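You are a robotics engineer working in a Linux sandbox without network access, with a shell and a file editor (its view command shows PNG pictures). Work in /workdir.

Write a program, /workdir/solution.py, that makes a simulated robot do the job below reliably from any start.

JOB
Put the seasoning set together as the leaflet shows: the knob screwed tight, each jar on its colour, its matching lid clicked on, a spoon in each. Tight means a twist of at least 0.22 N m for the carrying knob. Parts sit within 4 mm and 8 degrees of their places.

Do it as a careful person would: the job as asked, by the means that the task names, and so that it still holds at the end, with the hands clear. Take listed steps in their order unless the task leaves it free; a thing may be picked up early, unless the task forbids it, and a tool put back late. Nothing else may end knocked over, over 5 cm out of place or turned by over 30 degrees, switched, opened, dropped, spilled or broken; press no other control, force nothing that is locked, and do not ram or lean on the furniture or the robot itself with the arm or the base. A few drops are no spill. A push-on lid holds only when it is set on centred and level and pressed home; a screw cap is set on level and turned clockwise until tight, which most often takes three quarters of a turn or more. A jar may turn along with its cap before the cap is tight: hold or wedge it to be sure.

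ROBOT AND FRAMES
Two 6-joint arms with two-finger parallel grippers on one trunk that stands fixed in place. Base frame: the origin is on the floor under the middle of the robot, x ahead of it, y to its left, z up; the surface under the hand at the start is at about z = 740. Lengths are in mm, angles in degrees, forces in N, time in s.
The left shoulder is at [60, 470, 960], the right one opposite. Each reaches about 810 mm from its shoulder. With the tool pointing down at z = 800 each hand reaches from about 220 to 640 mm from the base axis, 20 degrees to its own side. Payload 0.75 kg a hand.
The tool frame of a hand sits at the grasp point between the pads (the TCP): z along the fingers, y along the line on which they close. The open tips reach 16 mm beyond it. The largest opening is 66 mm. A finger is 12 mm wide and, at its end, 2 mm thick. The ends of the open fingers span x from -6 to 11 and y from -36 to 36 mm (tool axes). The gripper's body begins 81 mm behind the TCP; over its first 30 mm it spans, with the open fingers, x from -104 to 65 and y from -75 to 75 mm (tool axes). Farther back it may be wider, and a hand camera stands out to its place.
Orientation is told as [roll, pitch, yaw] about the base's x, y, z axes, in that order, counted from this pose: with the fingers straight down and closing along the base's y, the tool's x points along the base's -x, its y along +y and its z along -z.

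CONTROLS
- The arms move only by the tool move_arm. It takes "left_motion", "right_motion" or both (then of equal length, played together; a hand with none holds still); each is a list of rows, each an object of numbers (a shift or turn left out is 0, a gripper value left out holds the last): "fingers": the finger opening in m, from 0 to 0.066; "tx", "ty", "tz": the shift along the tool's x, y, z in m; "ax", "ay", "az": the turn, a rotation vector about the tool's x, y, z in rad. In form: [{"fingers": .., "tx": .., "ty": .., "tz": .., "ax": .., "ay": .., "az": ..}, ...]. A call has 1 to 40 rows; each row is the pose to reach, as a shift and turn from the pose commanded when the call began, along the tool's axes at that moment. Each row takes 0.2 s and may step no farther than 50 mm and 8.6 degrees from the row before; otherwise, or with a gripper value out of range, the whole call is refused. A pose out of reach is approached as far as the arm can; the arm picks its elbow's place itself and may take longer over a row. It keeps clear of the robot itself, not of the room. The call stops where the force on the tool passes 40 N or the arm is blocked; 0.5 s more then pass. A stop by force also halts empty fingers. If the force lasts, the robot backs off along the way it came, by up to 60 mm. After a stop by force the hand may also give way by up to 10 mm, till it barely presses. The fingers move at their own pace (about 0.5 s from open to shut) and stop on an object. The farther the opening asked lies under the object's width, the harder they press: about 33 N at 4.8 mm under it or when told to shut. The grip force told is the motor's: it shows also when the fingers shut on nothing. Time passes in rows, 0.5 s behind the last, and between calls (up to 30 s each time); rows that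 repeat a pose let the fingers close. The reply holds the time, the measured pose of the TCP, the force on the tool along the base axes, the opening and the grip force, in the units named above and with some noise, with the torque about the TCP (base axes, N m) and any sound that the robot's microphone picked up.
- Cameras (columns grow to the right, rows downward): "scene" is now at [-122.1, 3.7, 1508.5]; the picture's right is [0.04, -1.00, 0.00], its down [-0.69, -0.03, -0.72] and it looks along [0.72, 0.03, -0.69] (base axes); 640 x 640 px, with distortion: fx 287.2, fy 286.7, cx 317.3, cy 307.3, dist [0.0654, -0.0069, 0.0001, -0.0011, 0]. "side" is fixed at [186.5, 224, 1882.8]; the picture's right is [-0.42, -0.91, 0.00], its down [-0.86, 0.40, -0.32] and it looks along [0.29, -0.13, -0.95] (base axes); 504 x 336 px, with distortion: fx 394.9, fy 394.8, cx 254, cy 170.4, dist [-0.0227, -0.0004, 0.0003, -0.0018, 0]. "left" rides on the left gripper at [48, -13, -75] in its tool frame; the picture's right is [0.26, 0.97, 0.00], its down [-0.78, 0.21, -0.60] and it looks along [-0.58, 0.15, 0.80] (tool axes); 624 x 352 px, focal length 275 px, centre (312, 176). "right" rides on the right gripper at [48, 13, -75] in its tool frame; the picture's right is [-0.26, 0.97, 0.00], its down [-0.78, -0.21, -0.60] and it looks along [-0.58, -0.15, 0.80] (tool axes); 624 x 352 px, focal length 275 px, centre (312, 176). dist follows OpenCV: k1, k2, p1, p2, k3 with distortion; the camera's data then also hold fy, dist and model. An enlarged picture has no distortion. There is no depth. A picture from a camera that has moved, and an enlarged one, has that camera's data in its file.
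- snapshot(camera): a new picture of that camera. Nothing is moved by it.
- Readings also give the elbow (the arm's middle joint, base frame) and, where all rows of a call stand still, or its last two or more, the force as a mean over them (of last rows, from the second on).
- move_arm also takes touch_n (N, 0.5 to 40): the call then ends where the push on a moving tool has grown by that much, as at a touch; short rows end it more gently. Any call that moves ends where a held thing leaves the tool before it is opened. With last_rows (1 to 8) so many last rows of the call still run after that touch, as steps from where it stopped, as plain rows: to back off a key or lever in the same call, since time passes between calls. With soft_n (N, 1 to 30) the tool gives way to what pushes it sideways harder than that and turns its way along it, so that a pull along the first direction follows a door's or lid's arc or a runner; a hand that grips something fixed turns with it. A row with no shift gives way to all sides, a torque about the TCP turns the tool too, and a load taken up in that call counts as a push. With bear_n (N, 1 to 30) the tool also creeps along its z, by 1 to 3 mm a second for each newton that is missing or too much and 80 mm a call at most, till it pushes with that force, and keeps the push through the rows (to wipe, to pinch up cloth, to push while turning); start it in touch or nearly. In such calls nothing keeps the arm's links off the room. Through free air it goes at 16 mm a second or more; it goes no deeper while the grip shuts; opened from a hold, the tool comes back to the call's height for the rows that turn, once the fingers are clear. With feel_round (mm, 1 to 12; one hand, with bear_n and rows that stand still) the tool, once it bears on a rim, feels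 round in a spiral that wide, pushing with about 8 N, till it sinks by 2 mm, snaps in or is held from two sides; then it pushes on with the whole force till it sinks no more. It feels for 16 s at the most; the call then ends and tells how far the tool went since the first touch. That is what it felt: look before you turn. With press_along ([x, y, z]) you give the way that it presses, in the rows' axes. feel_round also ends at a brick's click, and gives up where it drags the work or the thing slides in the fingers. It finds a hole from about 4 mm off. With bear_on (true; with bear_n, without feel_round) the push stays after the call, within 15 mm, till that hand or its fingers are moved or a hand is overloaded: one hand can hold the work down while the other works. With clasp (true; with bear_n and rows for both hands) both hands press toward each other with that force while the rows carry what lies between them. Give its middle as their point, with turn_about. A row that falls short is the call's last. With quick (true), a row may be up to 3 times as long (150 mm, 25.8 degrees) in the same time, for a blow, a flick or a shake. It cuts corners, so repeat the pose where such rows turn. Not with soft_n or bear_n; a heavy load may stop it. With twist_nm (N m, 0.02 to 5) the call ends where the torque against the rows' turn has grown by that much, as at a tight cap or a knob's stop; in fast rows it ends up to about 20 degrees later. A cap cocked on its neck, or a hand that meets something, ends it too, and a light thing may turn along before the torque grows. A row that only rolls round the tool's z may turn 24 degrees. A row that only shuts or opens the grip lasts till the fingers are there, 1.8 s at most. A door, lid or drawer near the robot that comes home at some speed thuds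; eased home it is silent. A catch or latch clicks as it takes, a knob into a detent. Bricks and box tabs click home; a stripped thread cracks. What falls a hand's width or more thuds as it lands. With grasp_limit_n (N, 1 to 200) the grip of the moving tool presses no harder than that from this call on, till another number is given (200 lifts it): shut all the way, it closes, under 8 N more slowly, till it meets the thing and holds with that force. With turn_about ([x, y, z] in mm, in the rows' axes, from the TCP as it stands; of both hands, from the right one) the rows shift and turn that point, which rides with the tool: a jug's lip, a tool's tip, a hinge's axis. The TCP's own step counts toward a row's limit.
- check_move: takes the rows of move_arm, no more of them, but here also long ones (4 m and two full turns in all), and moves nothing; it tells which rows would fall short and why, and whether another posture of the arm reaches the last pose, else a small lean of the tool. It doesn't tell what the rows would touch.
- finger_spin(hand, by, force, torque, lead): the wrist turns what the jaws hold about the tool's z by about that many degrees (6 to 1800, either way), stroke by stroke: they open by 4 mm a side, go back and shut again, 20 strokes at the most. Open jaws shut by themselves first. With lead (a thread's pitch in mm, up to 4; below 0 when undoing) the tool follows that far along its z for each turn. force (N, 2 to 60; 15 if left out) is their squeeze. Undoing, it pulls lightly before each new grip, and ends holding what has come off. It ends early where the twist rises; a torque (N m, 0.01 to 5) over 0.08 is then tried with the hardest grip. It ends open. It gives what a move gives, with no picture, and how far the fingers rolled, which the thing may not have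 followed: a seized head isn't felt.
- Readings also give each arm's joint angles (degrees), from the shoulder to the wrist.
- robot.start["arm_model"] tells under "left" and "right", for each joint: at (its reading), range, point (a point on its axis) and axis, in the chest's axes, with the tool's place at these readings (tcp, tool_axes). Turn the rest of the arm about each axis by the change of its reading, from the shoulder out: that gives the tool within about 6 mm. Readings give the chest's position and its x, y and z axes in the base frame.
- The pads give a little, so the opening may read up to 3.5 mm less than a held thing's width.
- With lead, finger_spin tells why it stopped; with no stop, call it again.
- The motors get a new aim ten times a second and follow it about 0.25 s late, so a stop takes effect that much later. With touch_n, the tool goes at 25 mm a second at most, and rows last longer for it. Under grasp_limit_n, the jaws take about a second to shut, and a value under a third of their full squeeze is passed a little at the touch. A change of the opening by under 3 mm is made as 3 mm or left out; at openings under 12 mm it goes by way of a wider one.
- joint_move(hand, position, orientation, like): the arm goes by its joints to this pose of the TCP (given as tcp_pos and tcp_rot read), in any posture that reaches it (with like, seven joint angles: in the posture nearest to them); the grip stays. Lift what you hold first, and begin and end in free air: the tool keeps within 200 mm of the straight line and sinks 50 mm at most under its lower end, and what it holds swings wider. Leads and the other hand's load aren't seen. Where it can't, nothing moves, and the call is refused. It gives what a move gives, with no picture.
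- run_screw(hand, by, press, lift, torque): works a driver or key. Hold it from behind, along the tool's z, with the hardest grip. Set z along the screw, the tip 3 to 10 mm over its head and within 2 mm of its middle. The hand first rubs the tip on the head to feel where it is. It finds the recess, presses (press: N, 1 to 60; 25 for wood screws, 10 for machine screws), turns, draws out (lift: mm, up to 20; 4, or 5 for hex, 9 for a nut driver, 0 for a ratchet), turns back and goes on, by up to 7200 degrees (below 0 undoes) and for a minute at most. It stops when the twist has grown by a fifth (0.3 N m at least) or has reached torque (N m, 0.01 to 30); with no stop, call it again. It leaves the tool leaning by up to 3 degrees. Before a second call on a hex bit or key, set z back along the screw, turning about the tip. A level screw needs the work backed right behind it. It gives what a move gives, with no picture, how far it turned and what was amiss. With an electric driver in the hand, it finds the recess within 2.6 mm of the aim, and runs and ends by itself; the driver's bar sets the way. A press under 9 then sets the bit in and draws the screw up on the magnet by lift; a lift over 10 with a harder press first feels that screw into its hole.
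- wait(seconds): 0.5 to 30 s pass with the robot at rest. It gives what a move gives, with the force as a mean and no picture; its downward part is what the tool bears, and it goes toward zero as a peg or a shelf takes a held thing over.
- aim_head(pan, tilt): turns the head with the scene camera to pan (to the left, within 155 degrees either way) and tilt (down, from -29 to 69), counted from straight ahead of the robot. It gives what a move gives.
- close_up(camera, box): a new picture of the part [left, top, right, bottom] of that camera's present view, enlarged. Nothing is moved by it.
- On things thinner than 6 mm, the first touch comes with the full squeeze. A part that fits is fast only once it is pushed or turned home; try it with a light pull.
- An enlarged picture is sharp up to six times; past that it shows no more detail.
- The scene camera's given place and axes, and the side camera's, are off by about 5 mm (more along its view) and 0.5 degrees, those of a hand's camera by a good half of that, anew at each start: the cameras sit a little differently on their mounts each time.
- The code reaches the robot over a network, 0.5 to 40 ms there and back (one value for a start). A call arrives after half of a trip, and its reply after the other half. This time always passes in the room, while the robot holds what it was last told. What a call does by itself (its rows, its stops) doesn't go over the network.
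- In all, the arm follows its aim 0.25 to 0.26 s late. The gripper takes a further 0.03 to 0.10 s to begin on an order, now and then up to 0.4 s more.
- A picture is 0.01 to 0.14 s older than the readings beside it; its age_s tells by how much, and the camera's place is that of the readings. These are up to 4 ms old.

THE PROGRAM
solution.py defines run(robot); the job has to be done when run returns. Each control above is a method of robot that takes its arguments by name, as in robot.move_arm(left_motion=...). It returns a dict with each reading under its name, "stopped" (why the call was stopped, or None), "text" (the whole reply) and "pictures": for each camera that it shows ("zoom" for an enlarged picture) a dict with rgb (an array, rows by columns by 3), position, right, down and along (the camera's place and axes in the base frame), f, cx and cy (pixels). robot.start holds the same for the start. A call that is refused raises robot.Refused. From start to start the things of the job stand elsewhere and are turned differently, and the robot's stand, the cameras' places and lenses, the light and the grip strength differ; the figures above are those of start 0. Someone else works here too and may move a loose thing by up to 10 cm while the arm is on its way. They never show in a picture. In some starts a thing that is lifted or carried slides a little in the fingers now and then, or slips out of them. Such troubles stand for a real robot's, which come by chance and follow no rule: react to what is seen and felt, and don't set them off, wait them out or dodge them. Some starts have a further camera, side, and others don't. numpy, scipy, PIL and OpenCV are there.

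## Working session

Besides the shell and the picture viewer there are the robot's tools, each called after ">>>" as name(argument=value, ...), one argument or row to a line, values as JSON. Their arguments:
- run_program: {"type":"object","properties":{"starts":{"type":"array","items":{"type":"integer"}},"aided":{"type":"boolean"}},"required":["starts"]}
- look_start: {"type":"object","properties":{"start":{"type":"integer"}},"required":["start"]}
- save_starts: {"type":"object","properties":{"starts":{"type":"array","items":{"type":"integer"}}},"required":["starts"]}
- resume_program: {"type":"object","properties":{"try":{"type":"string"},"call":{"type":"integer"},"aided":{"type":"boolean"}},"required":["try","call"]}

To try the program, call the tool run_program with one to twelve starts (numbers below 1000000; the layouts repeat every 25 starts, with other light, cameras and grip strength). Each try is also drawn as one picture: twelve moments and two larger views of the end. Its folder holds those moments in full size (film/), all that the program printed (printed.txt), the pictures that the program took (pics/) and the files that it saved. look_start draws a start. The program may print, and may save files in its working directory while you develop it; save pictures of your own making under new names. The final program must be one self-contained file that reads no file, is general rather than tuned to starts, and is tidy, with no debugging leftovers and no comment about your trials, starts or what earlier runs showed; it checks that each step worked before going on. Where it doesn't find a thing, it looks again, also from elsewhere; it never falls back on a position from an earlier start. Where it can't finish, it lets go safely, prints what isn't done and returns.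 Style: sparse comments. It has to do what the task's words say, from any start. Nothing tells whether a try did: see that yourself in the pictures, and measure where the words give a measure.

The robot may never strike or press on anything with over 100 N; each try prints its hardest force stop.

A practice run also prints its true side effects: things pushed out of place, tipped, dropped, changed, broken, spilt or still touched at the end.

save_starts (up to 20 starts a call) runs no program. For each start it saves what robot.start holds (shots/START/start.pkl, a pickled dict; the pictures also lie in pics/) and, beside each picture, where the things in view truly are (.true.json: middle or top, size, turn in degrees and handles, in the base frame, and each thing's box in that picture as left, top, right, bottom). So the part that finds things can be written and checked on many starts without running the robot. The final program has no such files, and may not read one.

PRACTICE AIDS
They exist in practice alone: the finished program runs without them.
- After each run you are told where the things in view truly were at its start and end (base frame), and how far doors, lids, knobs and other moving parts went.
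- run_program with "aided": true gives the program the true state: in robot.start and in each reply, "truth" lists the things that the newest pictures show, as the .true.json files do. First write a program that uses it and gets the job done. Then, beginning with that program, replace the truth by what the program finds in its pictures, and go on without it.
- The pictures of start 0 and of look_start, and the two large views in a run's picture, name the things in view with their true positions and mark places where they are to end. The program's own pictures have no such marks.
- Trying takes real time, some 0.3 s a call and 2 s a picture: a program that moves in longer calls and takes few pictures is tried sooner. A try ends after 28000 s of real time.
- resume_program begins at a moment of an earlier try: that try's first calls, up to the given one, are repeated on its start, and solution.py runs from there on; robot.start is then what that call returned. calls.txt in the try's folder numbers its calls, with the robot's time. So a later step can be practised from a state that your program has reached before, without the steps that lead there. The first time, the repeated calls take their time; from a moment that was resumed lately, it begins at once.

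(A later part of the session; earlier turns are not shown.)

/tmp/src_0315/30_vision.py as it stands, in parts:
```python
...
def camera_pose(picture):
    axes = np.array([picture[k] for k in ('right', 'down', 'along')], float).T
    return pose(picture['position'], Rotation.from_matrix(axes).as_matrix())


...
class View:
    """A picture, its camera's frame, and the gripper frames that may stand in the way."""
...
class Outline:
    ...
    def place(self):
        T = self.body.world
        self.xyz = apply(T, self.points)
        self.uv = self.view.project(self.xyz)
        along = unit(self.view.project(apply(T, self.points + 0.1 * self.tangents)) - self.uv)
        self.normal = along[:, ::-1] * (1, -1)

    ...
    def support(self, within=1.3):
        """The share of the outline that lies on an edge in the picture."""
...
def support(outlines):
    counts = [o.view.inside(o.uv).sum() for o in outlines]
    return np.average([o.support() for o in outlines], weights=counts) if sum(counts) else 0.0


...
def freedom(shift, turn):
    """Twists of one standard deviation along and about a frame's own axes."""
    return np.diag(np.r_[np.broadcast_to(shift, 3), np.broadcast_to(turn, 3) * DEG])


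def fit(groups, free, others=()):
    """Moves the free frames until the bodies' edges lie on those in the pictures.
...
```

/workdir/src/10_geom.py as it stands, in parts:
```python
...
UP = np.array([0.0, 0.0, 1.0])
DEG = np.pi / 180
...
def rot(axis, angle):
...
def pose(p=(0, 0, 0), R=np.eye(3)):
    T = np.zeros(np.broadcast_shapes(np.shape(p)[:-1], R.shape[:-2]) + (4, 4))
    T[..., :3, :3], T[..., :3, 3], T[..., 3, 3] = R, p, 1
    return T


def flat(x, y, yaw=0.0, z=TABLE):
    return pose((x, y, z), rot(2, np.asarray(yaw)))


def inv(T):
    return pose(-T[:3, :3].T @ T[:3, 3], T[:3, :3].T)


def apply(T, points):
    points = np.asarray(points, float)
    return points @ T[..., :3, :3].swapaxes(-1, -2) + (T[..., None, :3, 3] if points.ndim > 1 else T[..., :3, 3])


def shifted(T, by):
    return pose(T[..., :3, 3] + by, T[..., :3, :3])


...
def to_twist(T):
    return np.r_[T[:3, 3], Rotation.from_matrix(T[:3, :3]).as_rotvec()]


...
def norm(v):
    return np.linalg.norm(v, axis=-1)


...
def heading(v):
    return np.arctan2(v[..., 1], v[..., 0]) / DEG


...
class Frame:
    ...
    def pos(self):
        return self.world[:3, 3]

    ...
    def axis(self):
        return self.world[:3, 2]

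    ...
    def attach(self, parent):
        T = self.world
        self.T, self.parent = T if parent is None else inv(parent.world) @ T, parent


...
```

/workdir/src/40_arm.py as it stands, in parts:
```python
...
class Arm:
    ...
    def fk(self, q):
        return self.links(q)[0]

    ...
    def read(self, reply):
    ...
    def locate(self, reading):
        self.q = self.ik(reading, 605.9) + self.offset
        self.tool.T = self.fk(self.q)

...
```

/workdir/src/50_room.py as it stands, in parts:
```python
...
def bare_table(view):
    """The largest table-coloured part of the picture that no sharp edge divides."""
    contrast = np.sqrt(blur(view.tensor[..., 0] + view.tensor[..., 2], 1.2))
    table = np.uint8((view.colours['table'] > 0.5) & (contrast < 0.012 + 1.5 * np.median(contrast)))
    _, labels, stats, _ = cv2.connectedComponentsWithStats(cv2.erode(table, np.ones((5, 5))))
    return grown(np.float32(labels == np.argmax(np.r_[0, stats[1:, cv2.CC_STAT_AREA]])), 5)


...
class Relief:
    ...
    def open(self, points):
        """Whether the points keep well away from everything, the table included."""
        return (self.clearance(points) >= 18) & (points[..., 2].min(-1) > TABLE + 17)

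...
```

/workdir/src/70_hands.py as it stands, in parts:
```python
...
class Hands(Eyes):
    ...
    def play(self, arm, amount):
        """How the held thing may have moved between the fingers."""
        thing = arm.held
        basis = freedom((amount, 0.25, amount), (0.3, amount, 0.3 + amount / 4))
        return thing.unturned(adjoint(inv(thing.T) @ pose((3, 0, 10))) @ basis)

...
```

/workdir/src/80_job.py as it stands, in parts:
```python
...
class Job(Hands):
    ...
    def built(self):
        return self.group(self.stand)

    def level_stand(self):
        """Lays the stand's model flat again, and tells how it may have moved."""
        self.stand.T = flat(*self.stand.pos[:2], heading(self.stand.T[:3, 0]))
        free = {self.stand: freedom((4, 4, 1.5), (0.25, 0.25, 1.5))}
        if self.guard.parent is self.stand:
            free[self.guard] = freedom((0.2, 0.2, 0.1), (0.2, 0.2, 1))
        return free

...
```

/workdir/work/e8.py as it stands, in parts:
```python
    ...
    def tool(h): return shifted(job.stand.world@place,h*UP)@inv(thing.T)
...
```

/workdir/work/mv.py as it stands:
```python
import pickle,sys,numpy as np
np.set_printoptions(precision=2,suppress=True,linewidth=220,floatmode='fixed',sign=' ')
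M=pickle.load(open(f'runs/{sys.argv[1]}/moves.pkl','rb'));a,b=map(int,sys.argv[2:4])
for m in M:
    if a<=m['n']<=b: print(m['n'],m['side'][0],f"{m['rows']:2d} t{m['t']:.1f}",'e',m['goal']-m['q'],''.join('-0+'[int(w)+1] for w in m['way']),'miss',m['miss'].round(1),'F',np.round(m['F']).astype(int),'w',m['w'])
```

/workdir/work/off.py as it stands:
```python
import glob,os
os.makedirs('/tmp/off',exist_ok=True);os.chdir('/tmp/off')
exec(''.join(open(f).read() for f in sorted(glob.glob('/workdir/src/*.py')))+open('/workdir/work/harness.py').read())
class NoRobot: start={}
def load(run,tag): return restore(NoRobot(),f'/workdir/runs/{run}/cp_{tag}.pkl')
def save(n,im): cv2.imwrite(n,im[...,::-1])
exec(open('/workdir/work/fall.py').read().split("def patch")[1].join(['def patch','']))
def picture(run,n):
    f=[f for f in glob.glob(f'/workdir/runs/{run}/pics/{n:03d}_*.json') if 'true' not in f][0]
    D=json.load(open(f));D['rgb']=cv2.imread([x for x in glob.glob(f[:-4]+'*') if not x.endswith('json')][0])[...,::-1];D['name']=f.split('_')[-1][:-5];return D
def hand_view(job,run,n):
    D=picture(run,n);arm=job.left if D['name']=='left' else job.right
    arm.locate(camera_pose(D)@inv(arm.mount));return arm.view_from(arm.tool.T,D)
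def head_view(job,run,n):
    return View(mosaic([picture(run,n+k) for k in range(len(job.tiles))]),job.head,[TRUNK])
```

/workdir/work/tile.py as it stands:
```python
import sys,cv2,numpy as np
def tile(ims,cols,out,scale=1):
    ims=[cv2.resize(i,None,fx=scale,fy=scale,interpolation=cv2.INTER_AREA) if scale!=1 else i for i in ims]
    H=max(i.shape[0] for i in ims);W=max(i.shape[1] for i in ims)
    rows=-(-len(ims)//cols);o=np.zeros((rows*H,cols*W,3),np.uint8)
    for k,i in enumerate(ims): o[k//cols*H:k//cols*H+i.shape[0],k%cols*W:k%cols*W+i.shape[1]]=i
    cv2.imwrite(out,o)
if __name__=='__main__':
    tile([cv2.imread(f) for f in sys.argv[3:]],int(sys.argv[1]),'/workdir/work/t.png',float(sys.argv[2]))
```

```bash
cd /workdir && python3 - <<'E'
exec(open('/workdir/work/off.py').read())
import pickle
for run in('032_start25','032_start29','032_start26'):
    job=load(run,'short_spacer')
    M=pickle.load(open(f'/workdir/runs/{run}/moves.pkl','rb'))
    for side,arm in (('left',job.left),('right',job.right)):
        m=[m for m in M if m['side']==side][-1]
        T=arm.fk(m['q']);C=T@arm.camera.T
        d=job.stand.pos+(0,0,150)-C[:3,3]
        print(run,side,m['q'].round(),'cam->post',d.round(),'heading',heading(d).round(),'offset',arm.offset.round(1))
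E
python3 work/mv.py 032_start25 172 222; cat runs/032_start29/printed.txt | tail -12
```

```text
032_start25 left [-58.  37.  69.  -9.  31.  14.] cam->post [ 55. -83. -70.] heading -56.0 offset [-0.9  0.3 -0.4  3.4  0.2 -1.4]
032_start25 right [ 53. -21. 139. -19.  18.  23.] cam->post [ 186.  154. -104.] heading 40.0 offset [ 0.6  0.5 -0.8 -1.8  0.3 -0.9]
032_start29 left [-66.  37.  69.  30.  36. -43.] cam->post [ 75. -51. -74.] heading -34.0 offset [ 0.7  0.2  0.2 -0.1  2.   4.9]
032_start29 right [ 40. -18. 127.  18.  39. -31.] cam->post [ 123.  175. -144.] heading 55.0 offset [ 1.1  0.1  0.  -1.  -1.7 -0.1]
032_start26 left [-60.  34.  70.   2.  38.  -3.] cam->post [ 48. -68. -91.] heading -55.0 offset [ 1.9 -1.   2.1 -0.6 -0.  -0.4]
032_start26 right [ 60. -16. 127. -15.  36.  24.] cam->post [ 168.  138. -141.] heading 39.0 offset [-0.3  2.1 -2.2  3.3 -1.6 -1.8]
173 r 13 t306.5 e [-0.45  0.25  0.06  0.36 -0.29 -0.36] +-+--+ miss [-1.80  1.00  1.40] F [ 2  5 -1] w 65.7
176 l  5 t308.4 e [-0.07  0.31  0.01  0.36  0.05 -0.42] +++--+ miss [ 0.20 -0.20  3.90] F [ 1 -1  3] w 19.8
177 l  4 t309.8 e [-0.09  0.08 -0.25  0.36  0.47 -0.38] +++--+ miss [ 0.60  0.10  0.20] F [ 1 -2  1] w 19.8
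180 l  3 t311.3 e [ 0.13  0.10  0.02 -0.36 -0.13  0.35] -++--+ miss [-0.90 -0.30  0.90] F [ 2 -2  3] w 19.8
181 l 13 t314.5 e [ 0.00  0.50  0.54 -0.34 -0.14  0.39] +++--+ miss [ 1.60 -1.60  9.30] F [ 1 -2  8] w 19.8
182 l  8 t316.6 e [-0.04  0.55  0.24 -0.16  0.61  0.07] -+-++- miss [ 2.50 -2.00  9.50] F [ 1  1  6] w 19.8
183 l  8 t318.8 e [ 0.08  0.49  0.58 -0.05 -0.10  0.42] +-+--+ miss [ 0.60 -2.50  9.70] F [ 5 -7  2] w 19.8
184 l  8 t320.9 e [-0.14  0.65  0.15 -0.20  0.42  0.40] -+-++- miss [ 3.00 -0.70  9.50] F [-4  7  3] w 19.8
185 l  8 t323.0 e [ 0.24  0.53  0.48 -0.19  0.08  0.44] +-+--+ miss [-0.70 -3.40  9.80] F [  8 -12   4] w 19.8
186 l  8 t325.3 e [-0.29  0.53  0.46  0.22  0.06 -0.13] -+-++- miss [ 3.90 -0.60  9.70] F [-7 10  5] w 19.8
189 l  5 t327.2 e [ 0.11 -0.71 -0.31 -0.30  0.41  0.27] ---++- miss [-0.60  0.00 -9.50] F [ 2 -2 -7] w 19.8
192 l  6 t329.4 e [-0.06  0.06 -0.19  0.16  0.09 -0.32] +++--+ miss [ 0.10  0.60 -0.50] F [-1  1  3] w 19.8
193 l  4 t330.7 e [ 0.05  0.04  0.07 -0.27  0.02  0.33] -++--+ miss [ 0.20 -0.30  0.90] F [ 0 -2  3] w 19.8
196 l  3 t332.3 e [ 0.08  0.10 -0.24 -0.39  0.29  0.36] -++--+ miss [-0.20  0.10 -0.10] F [-2  0  3] w 19.8
197 l 13 t335.5 e [ 0.08  0.52  0.41 -0.15  0.18  0.11] -++--+ miss [ 0.80 -2.50  9.40] F [ 0  1  8] w 19.8
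198 l  8 t337.7 e [-0.02  0.35  0.59  0.16  0.45 -0.03] -+-++- miss [ 2.30 -3.20  9.50] F [-2  2  4] w 19.8
199 l  8 t339.8 e [ 0.17  0.35  0.81 -0.05 -0.17  0.13] +-+--+ miss [-0.00 -3.70  9.60] F [ 4 -8  2] w 19.8
200 l  8 t342.0 e [-0.10  0.40  0.73 -0.01 -0.12  0.09] -+-++- miss [ 2.50 -2.00  9.60] F [-5  9  3] w 19.8
201 l  8 t344.1 e [ 0.23  0.47  0.51  0.09  0.21  0.10] +-+--+ miss [-0.70 -3.90  9.70] F [ 5 -7  2] w 19.8
202 l  8 t346.3 e [-0.27  0.48  0.37  0.19  0.44 -0.19] -+-++- miss [ 4.20 -1.10  9.40] F [-5  8  4] w 19.8
205 l  5 t348.2 e [ 0.01 -0.61 -0.18 -0.23  0.10  0.15] ---++- miss [-0.00  0.70 -8.10] F [ 2 -3 -7] w 19.8
208 l  6 t350.3 e [-0.02 -0.01 -0.37  0.29 -0.10 -0.27] +++--+ miss [-1.20  1.30 -3.00] F [-5  7  0] w 19.8
209 l  3 t351.5 e [-0.01  0.12 -0.24 -0.02  1.13  0.07] +++--+ miss [ 1.70 -1.30  2.30] F [ 1 -1  3] w 19.8
212 l  3 t353.0 e [ 0.00 -0.05  0.01 -0.31 -0.11  0.43] +++--+ miss [ 0.20  0.50 -0.90] F [-2  4  2] w 19.8
213 l 13 t356.1 e [ 0.07  0.55  0.35  0.07  0.31 -0.23] -++--+ miss [ 0.80 -2.70  9.60] F [ 1  0  7] w 19.8
214 l  8 t358.3 e [-0.01  0.41  0.54  0.15  0.35 -0.21] -+-++- miss [ 1.90 -2.90  9.60] F [ 0  0  6] w 19.8
215 l  8 t360.4 e [ 0.15  0.56  0.33  0.04  0.34  0.22] +-+--+ miss [ 0.00 -3.10  9.70] F [ 6 -9  2] w 19.8
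216 l  8 t362.6 e [-0.11  0.52  0.32  0.16  0.49 -0.11] -+-++- miss [ 2.70 -1.80  9.50] F [-4  6  4] w 19.8
217 l  8 t364.7 e [ 0.12  0.41  0.69  0.51 -0.07 -0.38] +-+--+ miss [-0.30 -3.70  9.80] F [ 6 -9  4] w 19.8
218 l  8 t366.8 e [-0.28  0.67  0.02  0.13  0.75 -0.23] -+-++- miss [ 4.30 -0.40  9.60] F [-6 10  4] w 19.8
221 l  5 t368.7 e [ 0.16 -0.45 -0.41 -0.01  0.28  0.23] ---++- miss [-2.00 -0.10 -7.50] F [ 2 -2 -6] w 19.8
left [-65.  42.  54.  17.  51. -30.] 36 653
(0, 0) [ 0.7 -0.6  3.3] [-0.1  1.7  0.8] [0.6 0.5 1.7] [-0.4 -0.5 -0.1] [-0.4 -0.5 -0.1] 0 True -9.5 [-0.  -0.4]
(0, 0) [-0.9 -1.2 -4.9] [-0.1  0.6 -1.1] [0.4 0.7 2.9] [ 0.7 -0.3  2.5] [ 0.7 -0.3  2.5] 0 True -6.5 [-0.  -0.5]
(0, 0) [ 0.3 -0.8 -1.3] [0.7 0.9 0.8] [ 0.  -0.4 -0.6] [0.3 0.9 2.7] [0.3 0.9 2.7] 0 True -6.5 [-0.3 -0.5]
(2.5, 0) [-0.1  0.6  2. ] [ 0.7 -1.7  0.1] [ 0.4 -1.   1.1] [0.7 1.6 7.1] [ 0.2  3.4 -1.2] 3 True -9.5 [-0.2 -0.4]
(-2.5, 0) [-0.7  0.2 -7.5] [ 0.   0.5 -3.5] [ 0.1  0.1 -0.9] [0.7 0.8 6.2] [1.3 1.3 3.8] 1 True -5.5 [-1.   0.4]
(0, 2.5) [ 0.7 -0.6  6. ] [-1.3  0.4 -0.2] [-0.5  0.1 -0.5] [ 0.7 -0.2  1.6] [ 0.7 -0.2  1.6] 0 True -7.5 [-0.2 -0.5]
(0, -2.5) [-1.   0.1 -7.7] [ 0.7  0.9 -3. ] [ 0.9 -0.2  0.8] [ 0.8 -0.4  7.6] [2.1 1.6 7.7] 5 False -1.5 [-1.3 -0.2]
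(0, 0) [-0.9 -0.6  3.6] [0.3 0.9 1. ] [ 0.7  0.2 -0.2] [ 0.3 -0.1  1.2] [ 0.3 -0.1  1.2] 0 True -8.5 [-0.2 -0.6]
(4, 0) [ 0.6 -2.   1.7] [-0.1  1.7 -0.3] [-0.3  0.9 -1.3] [ 1.8 -1.1  7.9] [2.7 2.7 8.1] 5 False -1.5 [-0.8 -0.4]
(0, 4) [-1.6 -1.  -5.6] [1.2 0.7 0.7] [0.2 0.2 2.4] [3.  1.2 7.8] [2.8 2.9 8. ] 5 False -0.5 [ 0.  -0.7]
enter:2208 <bring:1812 <thread:1849 <guard_trials:2210 <experiment:2226 <run:2149 KeyError()
```

```bash
cd /workdir && ls runs/032_start25/pics | grep -E "^19[0-5]" ; python3 - <<'E'
import cv2,numpy as np
ims=[]
for n in (191,195):
    im=cv2.imread(f'/workdir/runs/032_start25/pics/{n}_zoom.png');print(im.shape)
    c=im[90:340,200:400];c=np.clip(c*1.9,0,255).astype(np.uint8);ims.append(cv2.resize(c,None,fx=4,fy=4,interpolation=cv2.INTER_CUBIC))
cv2.imwrite('/workdir/work/t.png',np.hstack(ims))
E
```

```text
191_left.json
191_left.png[ WARN:0@0.008] global loadsave.cpp:275 findDecoder imread_('/workdir/runs/032_start25/pics/191_zoom.png'): can't open/read file: check file path/integrity
Traceback (most recent call last):
  File "<stdin>", line 4, in <module>
AttributeError: 'NoneType' object has no attribute 'shape'
```

View /workdir/work/t.png

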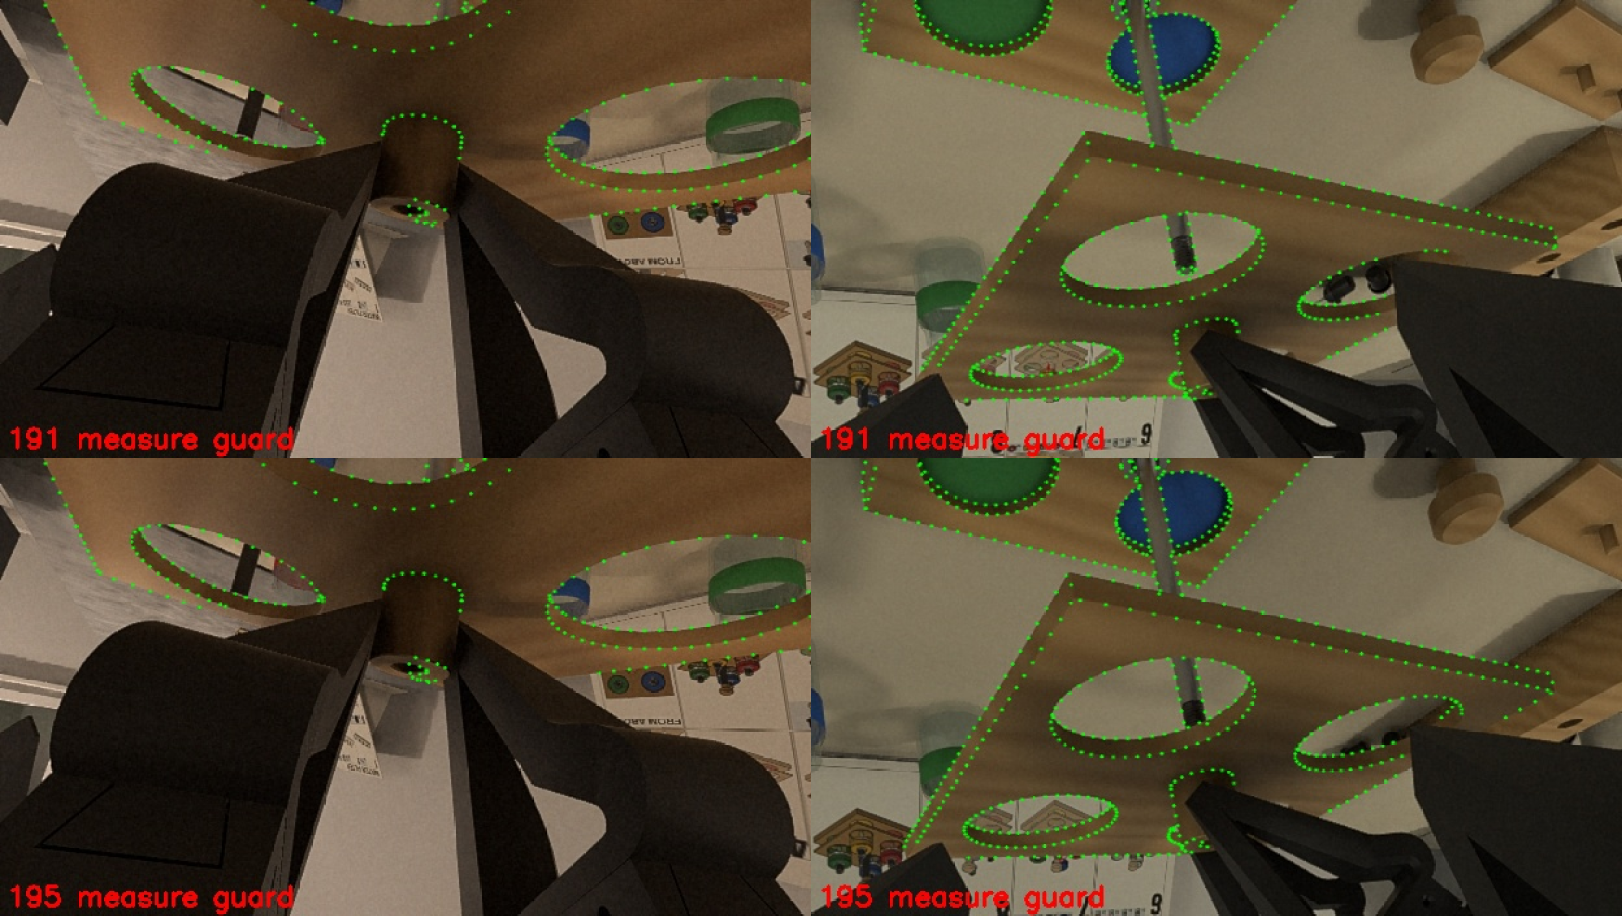

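```bash
cd /workdir && ls runs/032_start25/pics | grep png | sed -n '60,110p' | tr '\n' ' '; sed -n 186,198p runs/032_start25/calls.txt | cut -c1-150
```

```text
184_right.png 189_left.png 191_left.png 196_left.png 198_left.png 201_left.png 202_zoom.png 205_left.png 206_zoom.png 215_left.png 216_zoom.png 218_left.png 219_zoom.png 222_left.png 223_zoom.png 232_left.png 233_zoom.png 235_left.png 236_zoom.png 239_left.png 240_zoom.png 249_left.png 250_zoom.png 252_left.png 253_zoom.png 256_left.png 257_zoom.png 266_left.png 267_zoom.png 269_left.png 270_zoom.png 273_left.png 274_zoom.png 277_left.png 278_zoom.png 280_left.png 281_zoom.png 285_left.png 286_zoom.png 294_left.png 295_zoom.png 297_left.png 298_zoom.png 302_left.png 303_zoom.png 311_left.png 312_zoom.png 314_left.png 315_zoom.png 318_left.png 319_zoom.png 186 325.3 s move_arm
187 325.3 s snapshot
188 325.3 s close_up
189 327.2 s move_arm
190 327.2 s snapshot
191 327.3 s close_up
192 329.4 s move_arm
193 330.7 s move_arm
194 330.7 s snapshot
195 330.7 s close_up
196 332.3 s move_arm
197 335.5 s move_arm
198 337.7 s move_arm
```

```bash
cd /workdir && python3 - <<'E'
exec(open('/workdir/work/off.py').read())
run='032_start25'
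job=load(run,'short_spacer')
def V(n,arm):
    D=picture(run,n);arm.locate(camera_pose(D)@inv(arm.mount));return View(D,arm.camera,[])
ims=[]
for n in (206,223):
    v=V(n,job.right);g=job.guard;g.attach(None)
    g.T=shifted(flat(*job.stand.pos[:2],0),160*UP)
    best=0
    for yaw in range(0,90,6):
        g.T=shifted(flat(*job.stand.pos[:2],yaw),160*UP)
        o,_=fit([(v,[g],10)],{g:freedom(4,3)})
        if support(o)>best: best,T=support(o),g.T
    g.T=T
    o1,sp1=fit([(v,[g],0)],{g:freedom(4,3)})
    o2,sp2=fit([(v,job.built(),8)],{job.stand:freedom(4,2)},[g])
    print(n,support(o1),support(o2))
    rel=inv(job.stand.world)@g.world
    d=g.pos-apply(job.stand.world,(0,0,rel[2,3]))
    print('guard rel post (left radial,tang)',(rot(2,58)@d).round(2),'h',rel[2,3].round(1),'tilt',rel[:2,2]/DEG,'stand',job.stand.pos,job.stand.axis/DEG)
    im=cv2.resize(np.clip(v.rgb*1.9,0,255).astype(np.uint8),None,fx=4,fy=4,interpolation=cv2.INTER_CUBIC)
    for o in o1+o2:
        o.place()
        for p in o.uv: cv2.circle(im,tuple(int(x) for x in (p+.5)*4-.5),2,(0,255,0),-1)
    ims.append(im[300:1360,800:1600])
save('/workdir/work/t.png',np.hstack(ims))
E
```

```text
206 0.707600029201706 0.8910449917074718
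guard rel post (left radial,tang) [ 2.39  2.08 -0.02] h 158.9 tilt [-0.33  0.16] stand [399.39 -97.94 743.05] [ 0.27 -0.07 57.3 ]
223 0.6926979000936314 0.8841837035980885
guard rel post (left radial,tang) [ 1.7   1.75 -0.01] h 159.6 tilt [-0.3  -0.13] stand [399.36 -98.37 742.87] [ 0.26 -0.08 57.3 ]
```

View /workdir/work/t.png

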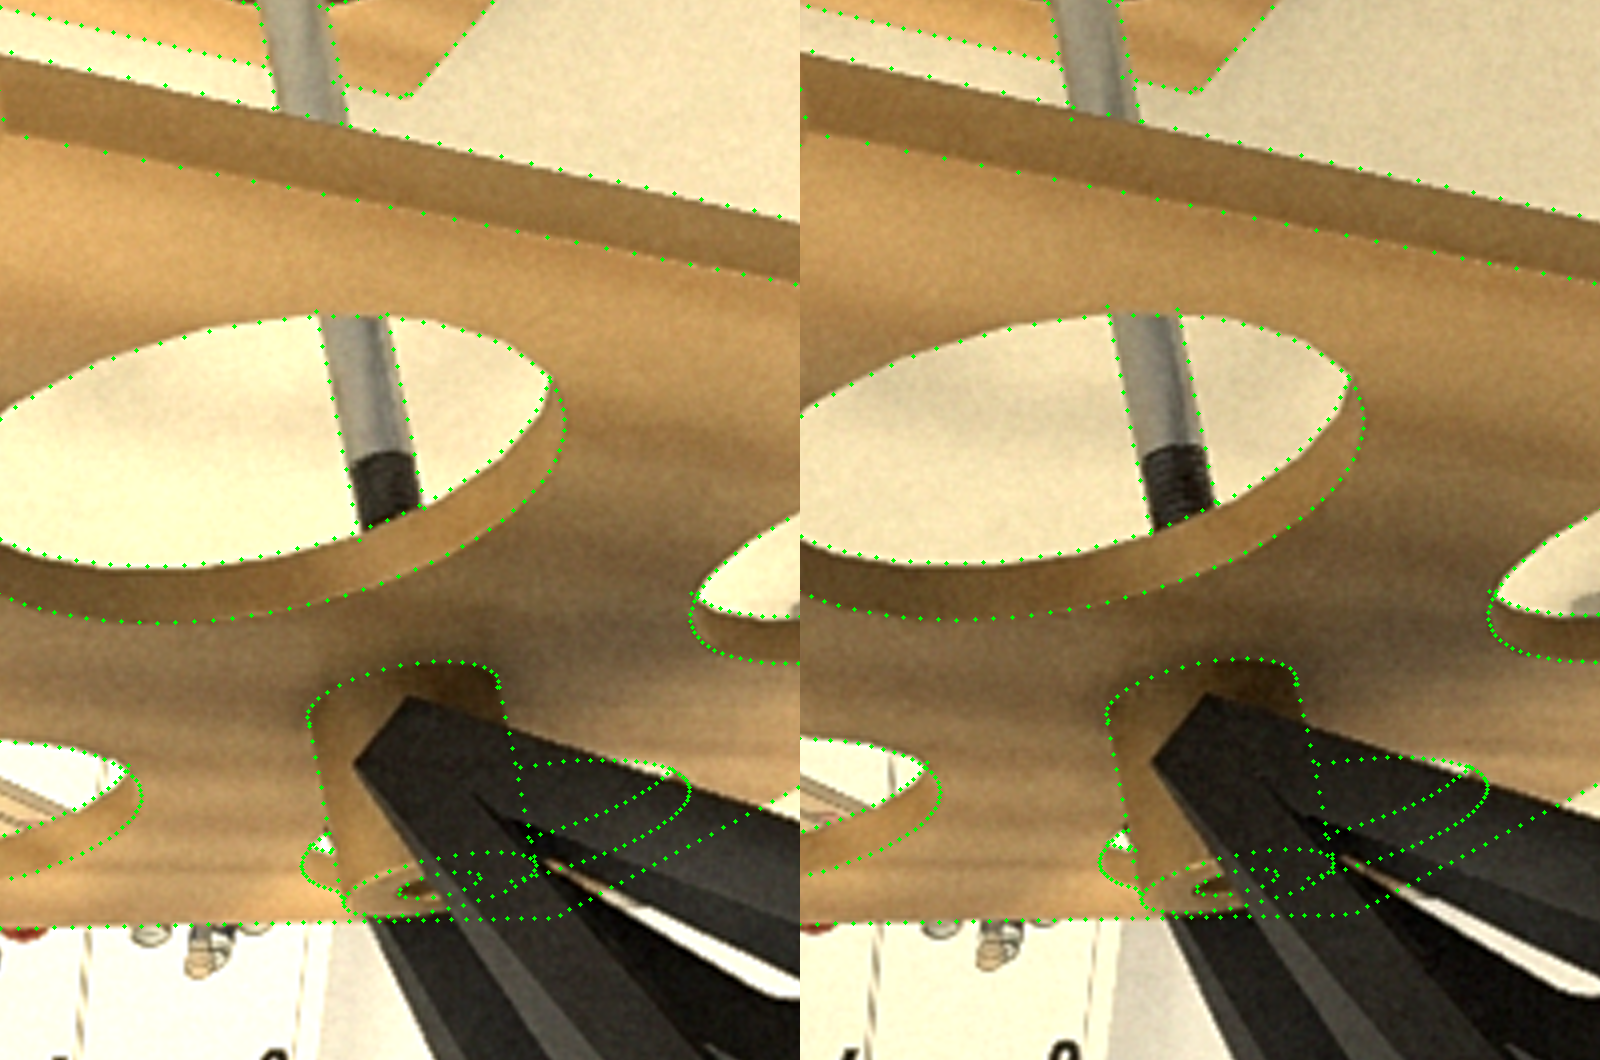

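```bash
cd /workdir && cat > work/gm.py <<'E'
exec(open('/workdir/work/off.py').read())
run='032_start25'
job=load(run,'short_spacer');L,R=job.left,job.right;g=job.guard;S0=job.stand.T.copy()
L.width=19.8
for s,f in L.fingers.items(): f.T=pose((0,s*9.9,0))
def V(n,arm):
    D=picture(run,n);arm.locate(camera_pose(D)@inv(arm.mount));return View(D,arm.camera,[*arm.fingers.values(),*arm.other.body])
def rel(tag):
    r=inv(job.stand.world)@g.world;d=g.pos-apply(job.stand.world,(0,0,r[2,3]))
    print(tag,(rot(2,58)@d)[:2].round(2),'h',r[2,3].round(1),'tilt',r[:2,2]/DEG,'stand',job.stand.pos,job.stand.axis[:2]/DEG)
for n in (205,222,239):
    h=V(n,L);v=V(n+1,R);g.attach(None);job.stand.T=S0.copy()
    best=0
    for yaw in range(0,90,6):
        g.T=shifted(flat(*job.stand.pos[:2],yaw),160*UP)
        o,_=fit([(h,[g],10)],{g:freedom(4,3)})
        if support(o)>best: best,T=support(o),g.T
    g.T=T;g.attach(L.tool);L.held=g
    o,_=fit([(h,[g],0)],{g:freedom(4,3)});print(n,'holder support',support(o),len(o[0].points));rel('holder only')
    G0=g.T.copy();R0=R.tool.T.copy()
    for name,groups in (('joint',[(x,b,8) for x in (h,v) for b in (job.built(),[g])]),('no stand in holder',[(h,[g],8),(v,job.built(),8),(v,[g],8)]),('watcher',[(v,job.built(),8),(v,[g],8)])):
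        g.T=G0.copy();job.stand.T=S0.copy()
        for k in range(3):
            R.tool.T=R0.copy()
            o,_=fit(groups,{**job.level_stand(),g:job.play(L,1.0),R.tool:freedom(3,.5)},job.things)
        rel(name);print('    ',[(x.body.kind,len(x.points),round(x.support(),2)) for x in o],to_twist(inv(R0)@R.tool.T)/[1,1,1,DEG,DEG,DEG],to_twist(inv(G0)@g.T)/[1,1,1,DEG,DEG,DEG])
E
python3 work/gm.py
```

```text
205 holder support 0.8151350818979185 433
holder only [1.43 3.47] h 160.1 tilt [-0.33  0.75] stand [399.76 -98.17 741.64] [ 0.1  -0.19]
joint [2.4  1.77] h 159.3 tilt [-0.24  0.24] stand [400.9  -97.7  742.41] [0.01 0.26]
     [('stand', 78, 0.3), ('guard', 438, 0.81), ('stand', 471, 0.89), ('short spacer', 58, 0.67), ('guard', 684, 0.79)] [-1.13  1.1   1.    0.36  0.15 -0.21] [-0.02  0.01  0.    0.05  0.02  0.02]
no stand in holder [2.36 2.11] h 159.3 tilt [-0.22  0.26] stand [400.69 -97.85 742.48] [-0.01  0.24]
     [('guard', 437, 0.82), ('stand', 467, 0.89), ('short spacer', 58, 0.78), ('guard', 682, 0.79)] [-1.14  1.1   0.9   0.35  0.17 -0.21] [-0.03  0.01  0.01  0.06  0.02  0.02]
watcher [2.39 2.12] h 159.1 tilt [-0.28  0.19] stand [400.59 -97.33 741.16] [ 0.06 -0.  ]
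     [('stand', 469, 0.89), ('short spacer', 58, 0.67), ('guard', 683, 0.79)] [ 0.54  0.37  2.03  0.13 -0.03 -0.1 ] [ 0.09 -0.17 -1.52  0.38  0.03  0.11]
222 holder support 0.8031546162355984 435
holder only [0.66 2.83] h 160.9 tilt [-0.3  0.5] stand [399.76 -98.17 741.64] [ 0.1  -0.19]
joint [1.74 1.29] h 160.2 tilt [-0.22 -0.05] stand [400.65 -97.71 742.33] [0.03 0.29]
     [('stand', 76, 0.64), ('guard', 436, 0.81), ('stand', 463, 0.9), ('short spacer', 57, 0.64), ('guard', 685, 0.77)] [-1.48  1.78  0.84  0.41  0.2  -0.14] [-0.04  0.04  0.02  0.08  0.03  0.05]
no stand in holder [1.71 1.83] h 160.0 tilt [-0.2  -0.04] stand [400.26 -98.02 742.56] [0.   0.27]
     [('guard', 436, 0.8), ('stand', 461, 0.9), ('short spacer', 58, 0.53), ('guard', 685, 0.77)] [-1.48  1.79  0.71  0.41  0.22 -0.15] [-0.04  0.02  0.02  0.08  0.03  0.05]
watcher [1.71 1.85] h 159.8 tilt [-0.26 -0.1 ] stand [400.3  -97.54 741.14] [ 0.06 -0.01]
     [('stand', 461, 0.9), ('short spacer', 57, 0.64), ('guard', 686, 0.78)] [ 0.39  0.71  1.89  0.14 -0.01 -0.09] [ 0.15 -0.29 -1.6   0.42  0.01  0.2 ]
239 holder support 0.8265420736026979 438
holder only [3.05 3.84] h 162.2 tilt [-0.77  1.25] stand [399.76 -98.17 741.64] [ 0.1  -0.19]
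joint [4.12 2.11] h 161.4 tilt [-0.65  0.74] stand [400.94 -97.6  742.34] [-0.01  0.26]
     [('stand', 84, 0.3), ('guard', 437, 0.82), ('stand', 449, 0.91), ('short spacer', 57, 0.54), ('guard', 669, 0.74)] [-1.09  1.24  1.19  0.34  0.11 -0.21] [-0.02 -0.   -0.01  0.06  0.03  0.01]
no stand in holder [4.08 2.45] h 161.3 tilt [-0.62  0.75] stand [400.75 -97.73 742.49] [-0.05  0.24]
     [('guard', 437, 0.82), ('stand', 450, 0.9), ('short spacer', 57, 0.54), ('guard', 669, 0.74)] [-1.08  1.22  1.14  0.32  0.1  -0.23] [-0.04  0.03  0.02  0.06  0.02  0.04]
watcher [4.07 2.44] h 161.1 tilt [-0.67  0.69] stand [400.6  -97.33 741.18] [0.07 0.  ]
     [('stand', 449, 0.91), ('short spacer', 57, 0.54), ('guard', 670, 0.75)] [ 0.47  0.45  2.21  0.11 -0.05 -0.1 ] [ 0.08 -0.2  -1.5   0.37  0.07  0.11]
```

```bash
cd /workdir && python3 - <<'E'
s=open('/workdir/work/gm.py').read().split('for n in (205')[0];exec(s)
h=V(201,L);v=V(202,R);best=0
for yaw in range(0,90,6):
    g.T=shifted(flat(*job.stand.pos[:2],yaw),178*UP)
    o,_=fit([(h,[g],10)],{g:freedom(4,3)})
    if support(o)>best: best,T=support(o),g.T
g.T=T;g.attach(L.tool);L.held=g
for n in (201,205,215,218,222):
    h=V(n,L);v=V(n+1,R);rel(f'{n} predicted')
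    o,_=fit([(x,b,8) for x in (h,v) for b in (job.built(),[g])],{**job.level_stand(),g:job.play(L,1.0),R.tool:freedom(3,.5)},job.things)
    rel('    measured ');print('      ',g.pos,L.q)
M=pickle.load(open(f'/workdir/runs/{run}/moves.pkl','rb'))
for m in M:
    if m['n'] in(176,177,180,193,196): print(m['n'],'goal',apply(L.fk(m['goal']),g.T[:3,3]),'is',apply(L.fk(m['q']),g.T[:3,3]),m['q'])
E
```

```text
201 predicted [1.27 0.51] h 181.4 tilt [-0.43  0.21] stand [399.76 -98.17 741.64] [ 0.1  -0.19]
    measured  [ 2.29 -1.26] h 180.9 tilt [-0.28 -0.23] stand [401.14 -97.6  742.1 ] [-0.05  0.2 ]
       [401.12 -99.59 923.05] [-57.63  38.6   62.74  -7.95  37.03  12.42]
205 predicted [2.27 1.69] h 159.6 tilt [-0.19  0.28] stand [401.14 -97.6  742.1 ] [-0.05  0.2 ]
    measured  [2.39 1.7 ] h 159.4 tilt [-0.25  0.23] stand [400.98 -97.74 742.37] [0.   0.29]
       [403.69 -98.07 901.73] [-57.25  39.53  65.45  -9.44  33.08  13.9 ]
215 predicted [1.36 1.37] h 149.6 tilt [-0.57  0.91] stand [400.98 -97.74 742.37] [0.   0.29]
    measured  [1.47 1.46] h 149.9 tilt [-0.5   0.83] stand [400.78 -97.69 742.12] [0.01 0.3 ]
       [402.81 -97.39 891.98] [-57.34  39.52  67.76  -9.9   29.99  14.23]
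218 predicted [-2.55 -1.94] h 168.1 tilt [ 0.16 -0.77] stand [400.78 -97.69 742.12] [0.01 0.3 ]
    measured  [-2.26 -1.92] h 167.9 tilt [ 0.26 -0.67] stand [400.9  -97.15 742.32] [-0.08  0.19]
       [397.84 -95.68 910.21] [-57.72  38.41  65.34  -8.11  35.14  12.33]
222 predicted [2.06 1.11] h 160.3 tilt [-0.12  0.  ] stand [400.9  -97.15 742.32] [-0.08  0.19]
    measured  [1.75 1.28] h 160.2 tilt [-0.2  -0.06] stand [400.64 -97.68 742.36] [0.03 0.27]
       [402.74 -97.73 902.59] [-57.39  39.4   65.41  -8.92  33.39  13.4 ]
176 goal [401.23 -97.46 908.15] is [401.55 -97.87 912.02] [-57.37  38.6   65.16  -9.33  34.16  13.69]
177 goal [401.23 -97.46 902.15] is [401.93 -97.55 902.33] [-57.35  39.18  65.98  -9.54  32.86  13.91]
180 goal [400.99 -97.52 897.42] is [400.09 -97.77 898.37] [-57.59  39.43  66.12  -9.02  32.78  13.32]
193 goal [400.82 -97.02 902.36] is [401.04 -97.32 903.29] [-57.51  39.05  65.94  -8.83  33.13  13.16]
196 goal [400.62 -97.51 897.42] is [400.49 -97.4  897.29] [-57.55  39.37  66.55  -9.1   32.21  13.47]
```

```bash
cd /workdir && cat runs/032_start25/pics/205_left.json; python3 - <<'E'
exec(open('/workdir/work/off.py').read())
for run in ('032_start25','032_start29'):
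  job=load(run,'short_spacer')
  M=pickle.load(open(f'/workdir/runs/{run}/moves.pkl','rb'))
  for arm in job.arms:
    P=np.array([arm.fk(m['q']) for m in M if m['side']==arm.side]);print(run,arm.side,arm.mount[:3,3])
    fs=sorted(glob.glob(f'/workdir/runs/{run}/pics/*_{arm.side}.json'));fs=[f for f in fs if 'true' not in f]
    for f in fs[8::len(fs)//9]:
        D=json.load(open(f));arm.locate(camera_pose(D)@inv(arm.mount));T=arm.tool.T
        d=np.array([to_twist(inv(p)@T)/[1,1,1,DEG,DEG,DEG] for p in P]);i=np.argmin(norm(d))
        print('  ',f[-14:],d[i],'world',(T-P[i])[:3,3],arm.q.round())
E
```

```text
{"position": [356.8, -21.0, 954.0], "right": [0.7839, 0.5845, -0.2097], "down": [0.2849, -0.0386, 0.9577], "along": [0.5518, -0.8105, -0.1969], "f": 275.0, "cx": 312.0, "cy": 176.0, "age_s": 0.046}032_start25 left [ 47.2  -13.73 -75.67]
   /065_left.json [ 0.22 -0.43  0.37 -0.   -0.07  0.04] world [-0.1  -0.47 -0.37] [ 8. 33. 77. -0. 70. -7.]
   /196_left.json [-0.03 -0.02  0.61 -0.01 -0.04  0.03] world [ 0.41  0.12 -0.43] [ -45.   42.   92.   61.   43. -109.]
   /215_left.json [ 0.69 -0.01  0.69  0.04  0.89 -0.4 ] world [-0.    0.01 -0.97] [-57.  40.  68. -10.  30.  14.]
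   /235_left.json [-0.22  1.09 -1.09  0.15  0.05  0.09] world [0.74 0.97 0.97] [-58.  38.  65.  -8.  35.  13.]
   /256_left.json [-0.1   1.47  1.37 -0.1   0.02  0.08] world [ 1.75 -0.29 -0.94] [-57.  40.  65.  -9.  33.  14.]
   /277_left.json [-0.34  1.11  1.24 -0.07  0.01  0.07] world [ 1.47 -0.53 -0.67] [-57.  40.  69. -11.  29.  15.]
   /297_left.json [-0.21  1.38  1.14 -0.    0.05  0.12] world [ 1.64 -0.25 -0.7 ] [-58.  38.  66.  -9.  34.  13.]
   /318_left.json [-0.31  1.28  1.44 -0.08 -0.    0.07] world [ 1.68 -0.56 -0.82] [-57.  39.  66.  -9.  32.  14.]
   /345_left.json [ 0.66  1.4   0.41 -0.22 -0.15 -0.11] world [ 1.2   0.75 -0.74] [-57.  39.  69. -11.  27.  15.]
032_start25 right [ 48.18  12.24 -74.64]
   072_right.json [ 0.09  0.38 -0.27  0.05 -0.02 -0.04] world [-0.19  0.34  0.27] [32. 49. 57. -0. 74. 17.]
   082_right.json [ 0.32  0.04  0.02  0.05  0.03 -0.05] world [-0.3  -0.13 -0.03] [23. 40. 84.  0. 55. -7.]
   096_right.json [ 0.37  0.04 -0.27  0.12 -0.01 -0.07] world [-0.22 -0.3   0.28] [59. 50. 57. -0. 74. -1.]
   108_right.json [ 0.37  0.21 -0.23  0.14 -0.04 -0.07] world [-0.37 -0.22  0.23] [54. 35. 81.  0. 64. -6.]
   123_right.json [ 0.37  0.14 -0.37  0.11  0.05 -0.01] world [-0.33 -0.21  0.36] [ 53.  23. 104.  -0.  53.   0.]
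   133_right.json [-0.33  0.48  0.26 -0.03  0.08 -0.04] world [ 0.55  0.18 -0.26] [ 5. 49. 66. -1. 64. 43.]
   148_right.json [ 0.12  0.13 -0.13  0.07  0.03 -0.04] world [-0.22 -0.01  0.03] [47. 42. 68. -9. 34. 14.]
   160_right.json [ 0.58  0.6  -0.04  0.16  0.11 -0.05] world [-0.43 -0.7  -0.16] [  -3.   53.   58.   20.   76. -114.]
   170_right.json [ 0.43 -0.08 -0.33  0.2  -0.02  0.07] world [-0.29 -0.44  0.15] [48. 18. 91. -0. 50.  0.]
032_start29 left [ 48.39 -11.6  -75.45]
   /137_left.json [ 1.14 -0.86  0.29  0.12  0.06  0.04] world [-1.34  0.57 -0.1 ] [-37.  42.  69.   4.  77.  21.]
   /188_left.json [ 0.05 -0.32 -0.15 -0.    0.05  0.07] world [-0.29 -0.18  0.09] [-32.  45.  81.  -6.  19.   9.]
   /206_left.json [ 0.09 -0.42 -0.18  0.03  0.03  0.04] world [-0.41 -0.19  0.1 ] [-65.  45.  56.  17.  49. -31.]
   /225_left.json [ 0.18 -0.45 -0.31  0.1   0.07  0.04] world [-0.54 -0.12  0.15] [-64.  44.  53.  16.  52. -30.]
   /247_left.json [-0.01 -0.53 -0.36  0.04  0.08  0.07] world [-0.49 -0.27  0.3 ] [-65.  44.  50.  16.  55. -29.]
   /268_left.json [ 0.13 -0.55 -0.04  0.04  0.08  0.07] world [-0.45 -0.34 -0.06] [-65.  40.  68.  29.  36. -42.]
   /293_left.json [-0.14 -0.85 -0.48  0.1   0.08  0.07] world [-0.74 -0.48  0.44] [-66.  38.  69.  31.  35. -44.]
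   /317_left.json [-0.07 -0.5  -0.54  0.04  0.02  0.07] world [-0.57 -0.17  0.43] [-66.  38.  67.  29.  38. -42.]
032_start29 right [ 48.07  13.21 -74.74]
   065_right.json [-0.11 -0.23  0.07 -0.02 -0.03  0.01] world [ 0.18 -0.18 -0.03] [20. 40. 62. -1. 63.  6.]
   072_right.json [-0.13  0.26 -0.05  0.   -0.11 -0.03] world [0.06 0.28 0.05] [  3.  41.  58.  -0.  81. -12.]
   079_right.json [-0.12 -0.02 -0.11  0.05 -0.07  0.01] world [ 0.07 -0.1   0.11] [25. 38. 62. -0. 80. 70.]
   086_right.json [-0.06 -0.79 -0.06  0.07 -0.08 -0.04] world [ 0.79 -0.03  0.05] [ 62.  47.  66.   0.  67. -22.]
   101_right.json [-0.62 -0.13 -0.23 -0.   -0.08  0.02] world [0.53 0.36 0.22] [50. 23. 94. -0. 63.  4.]
   111_right.json [-0.35 -0.4  -0.07  0.01 -0.1  -0.09] world [ 0.5  -0.17  0.08] [ 31.   6. 132.  -0.  41.   1.]
   125_right.json [-0.49 -0.55  0.01  0.08 -0.12  0.  ] world [0.72 0.05 0.16] [ 41.  36.  75.   6.  50. -16.]
   158_right.json [-0.52 -0.5  -0.01  0.03 -0.11 -0.03] world [0.68 0.17 0.18] [67. 34. 95. -5. 31. 11.]
   167_right.json [ 0.35 -0.18 -0.47 -0.08 -0.03  0.07] world [-0.06 -0.53  0.31] [ 46.  16.  94.   8.  50. -21.]
```

```bash
cd /workdir && python3 work/tile.py 3 1.2 runs/032_start34/map_finding_the_parts.png runs/032_start25/map_finding_the_parts.png runs/032_start29/map_finding_the_parts.png; ls runs/031_start30 | grep map; python3 - <<'E'
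import json,glob,math
for s in (5,9,2):
    f=glob.glob(f'/workdir/shots/{s}/pics/*scene*.true.json')
    d=json.load(open(f[0])); d=d if isinstance(d,list) else d.get('things',d)
    print(s,[(t['name'][:14],*map(int,t['centre'][:2])) for t in d])
E
```

```text
5 [('seasoning stan', 563, -3), ('short spacer', 338, 98), ('jar guard', 507, 207), ('long spacer', 314, 43), ('red spoon jar', 532, -230), ('stopper spoon', 420, 446), ('yellow spoon j', 517, -367), ('stopper spoon', 659, 155), ('green spoon ja', 687, -253), ('stopper spoon', 460, 504), ('blue spoon jar', 693, -174), ('stopper spoon', 684, 343), ('carrying knob', 312, -45), ('red jar lid', 408, 35), ('yellow jar lid', 348, -365), ('green jar lid', 411, -119)]
9 [('seasoning stan', 629, -101), ('short spacer', 714, 218), ('jar guard', 490, 129), ('long spacer', 492, -26), ('red spoon jar', 589, -426), ('stopper spoon', 352, 357), ('yellow spoon j', 403, -72), ('green spoon ja', 568, -312), ('stopper spoon', 297, 151), ('blue spoon jar', 418, -187), ('stopper spoon', 730, 367), ('carrying knob', 352, 269), ('red jar lid', 398, -455), ('yellow jar lid', 498, -474), ('green jar lid', 335, -194), ('blue jar lid', 432, -338)]
2 [('seasoning stan', 524, 28), ('short spacer', 359, 131), ('jar guard', 474, 301), ('long spacer', 617, 330), ('red spoon jar', 519, -160), ('stopper spoon', 373, 441), ('yellow spoon j', 362, -178), ('stopper spoon', 364, 489), ('green spoon ja', 631, -276), ('stopper spoon', 551, 171), ('blue spoon jar', 361, -346), ('stopper spoon', 353, 377), ('carrying knob', 294, 130), ('red jar lid', 292, -2), ('yellow jar lid', 481, -313), ('green jar lid', 387, -82)]
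```

View /workdir/work/t.png

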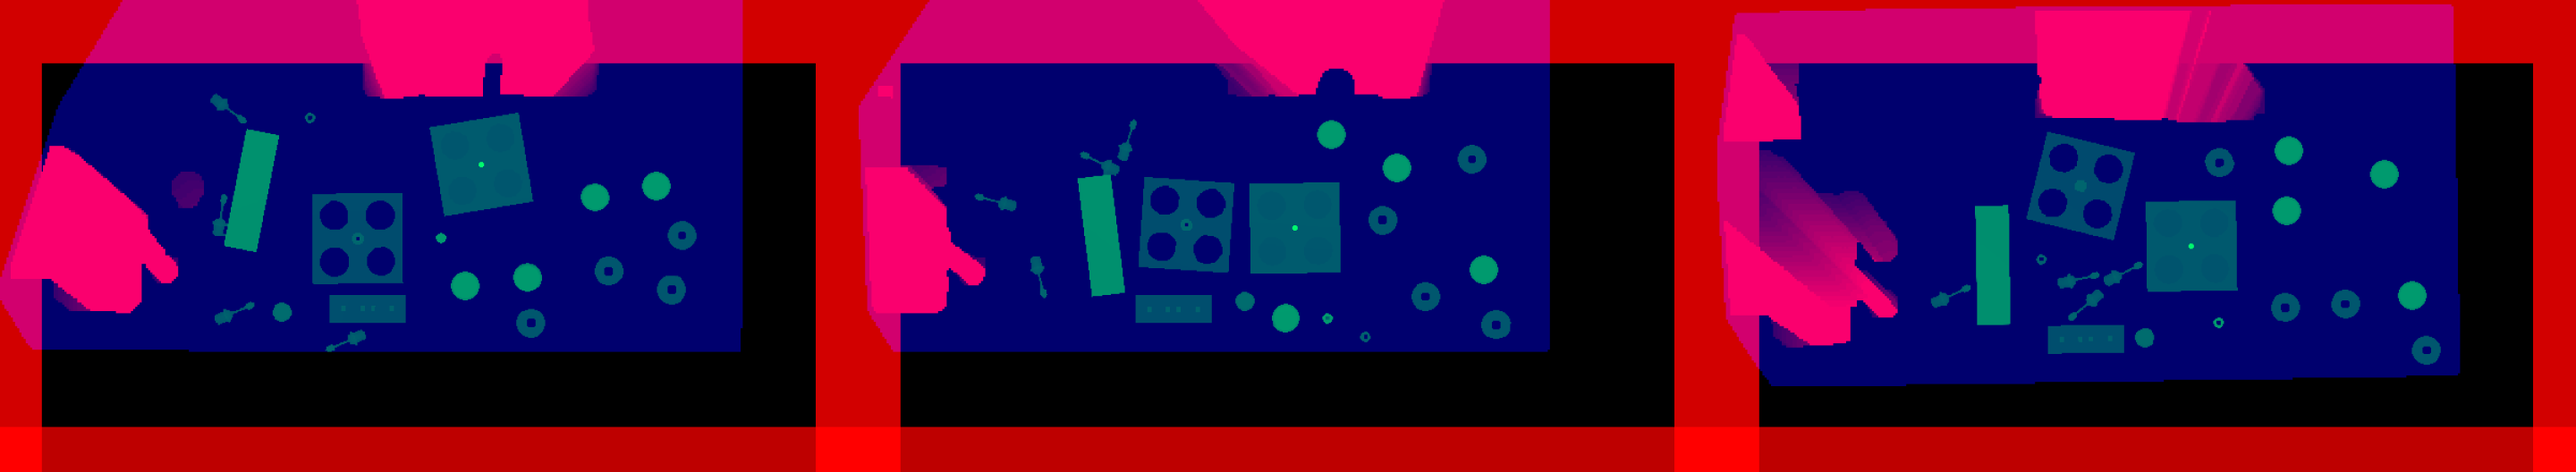

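```bash
cd /workdir && python3 - <<'E'
exec(open('/workdir/work/off.py').read())
ims=[]
for run in ('032_start34','032_start29','032_start26','032_start28'):
    try: job=load(run,'finding_the_stand')
    except Exception as e: print(run,e);continue
    fs=sorted(glob.glob(f'/workdir/runs/{run}/pics/*_zoom.png'));n=int(fs[0].split('/')[-1][:3])
    v=head_view(job,run,n);b=bare_table(v)
    im=v.rgb.copy();cs,_=cv2.findContours(np.uint8(b),cv2.RETR_LIST,cv2.CHAIN_APPROX_NONE);cv2.drawContours(im,cs,-1,(255,0,0),2)
    ims.append(cv2.resize(im,(1000,440),interpolation=cv2.INTER_AREA));print(len(job.tiles),v.rgb.shape)
save('/workdir/work/t.png',np.vstack([np.hstack(ims[:2]),np.hstack((ims+ims)[2:4])]))
E
```

```text
8 (713, 2070, 3)
8 (714, 2068, 3)
8 (718, 2072, 3)
8 (716, 2065, 3)
```

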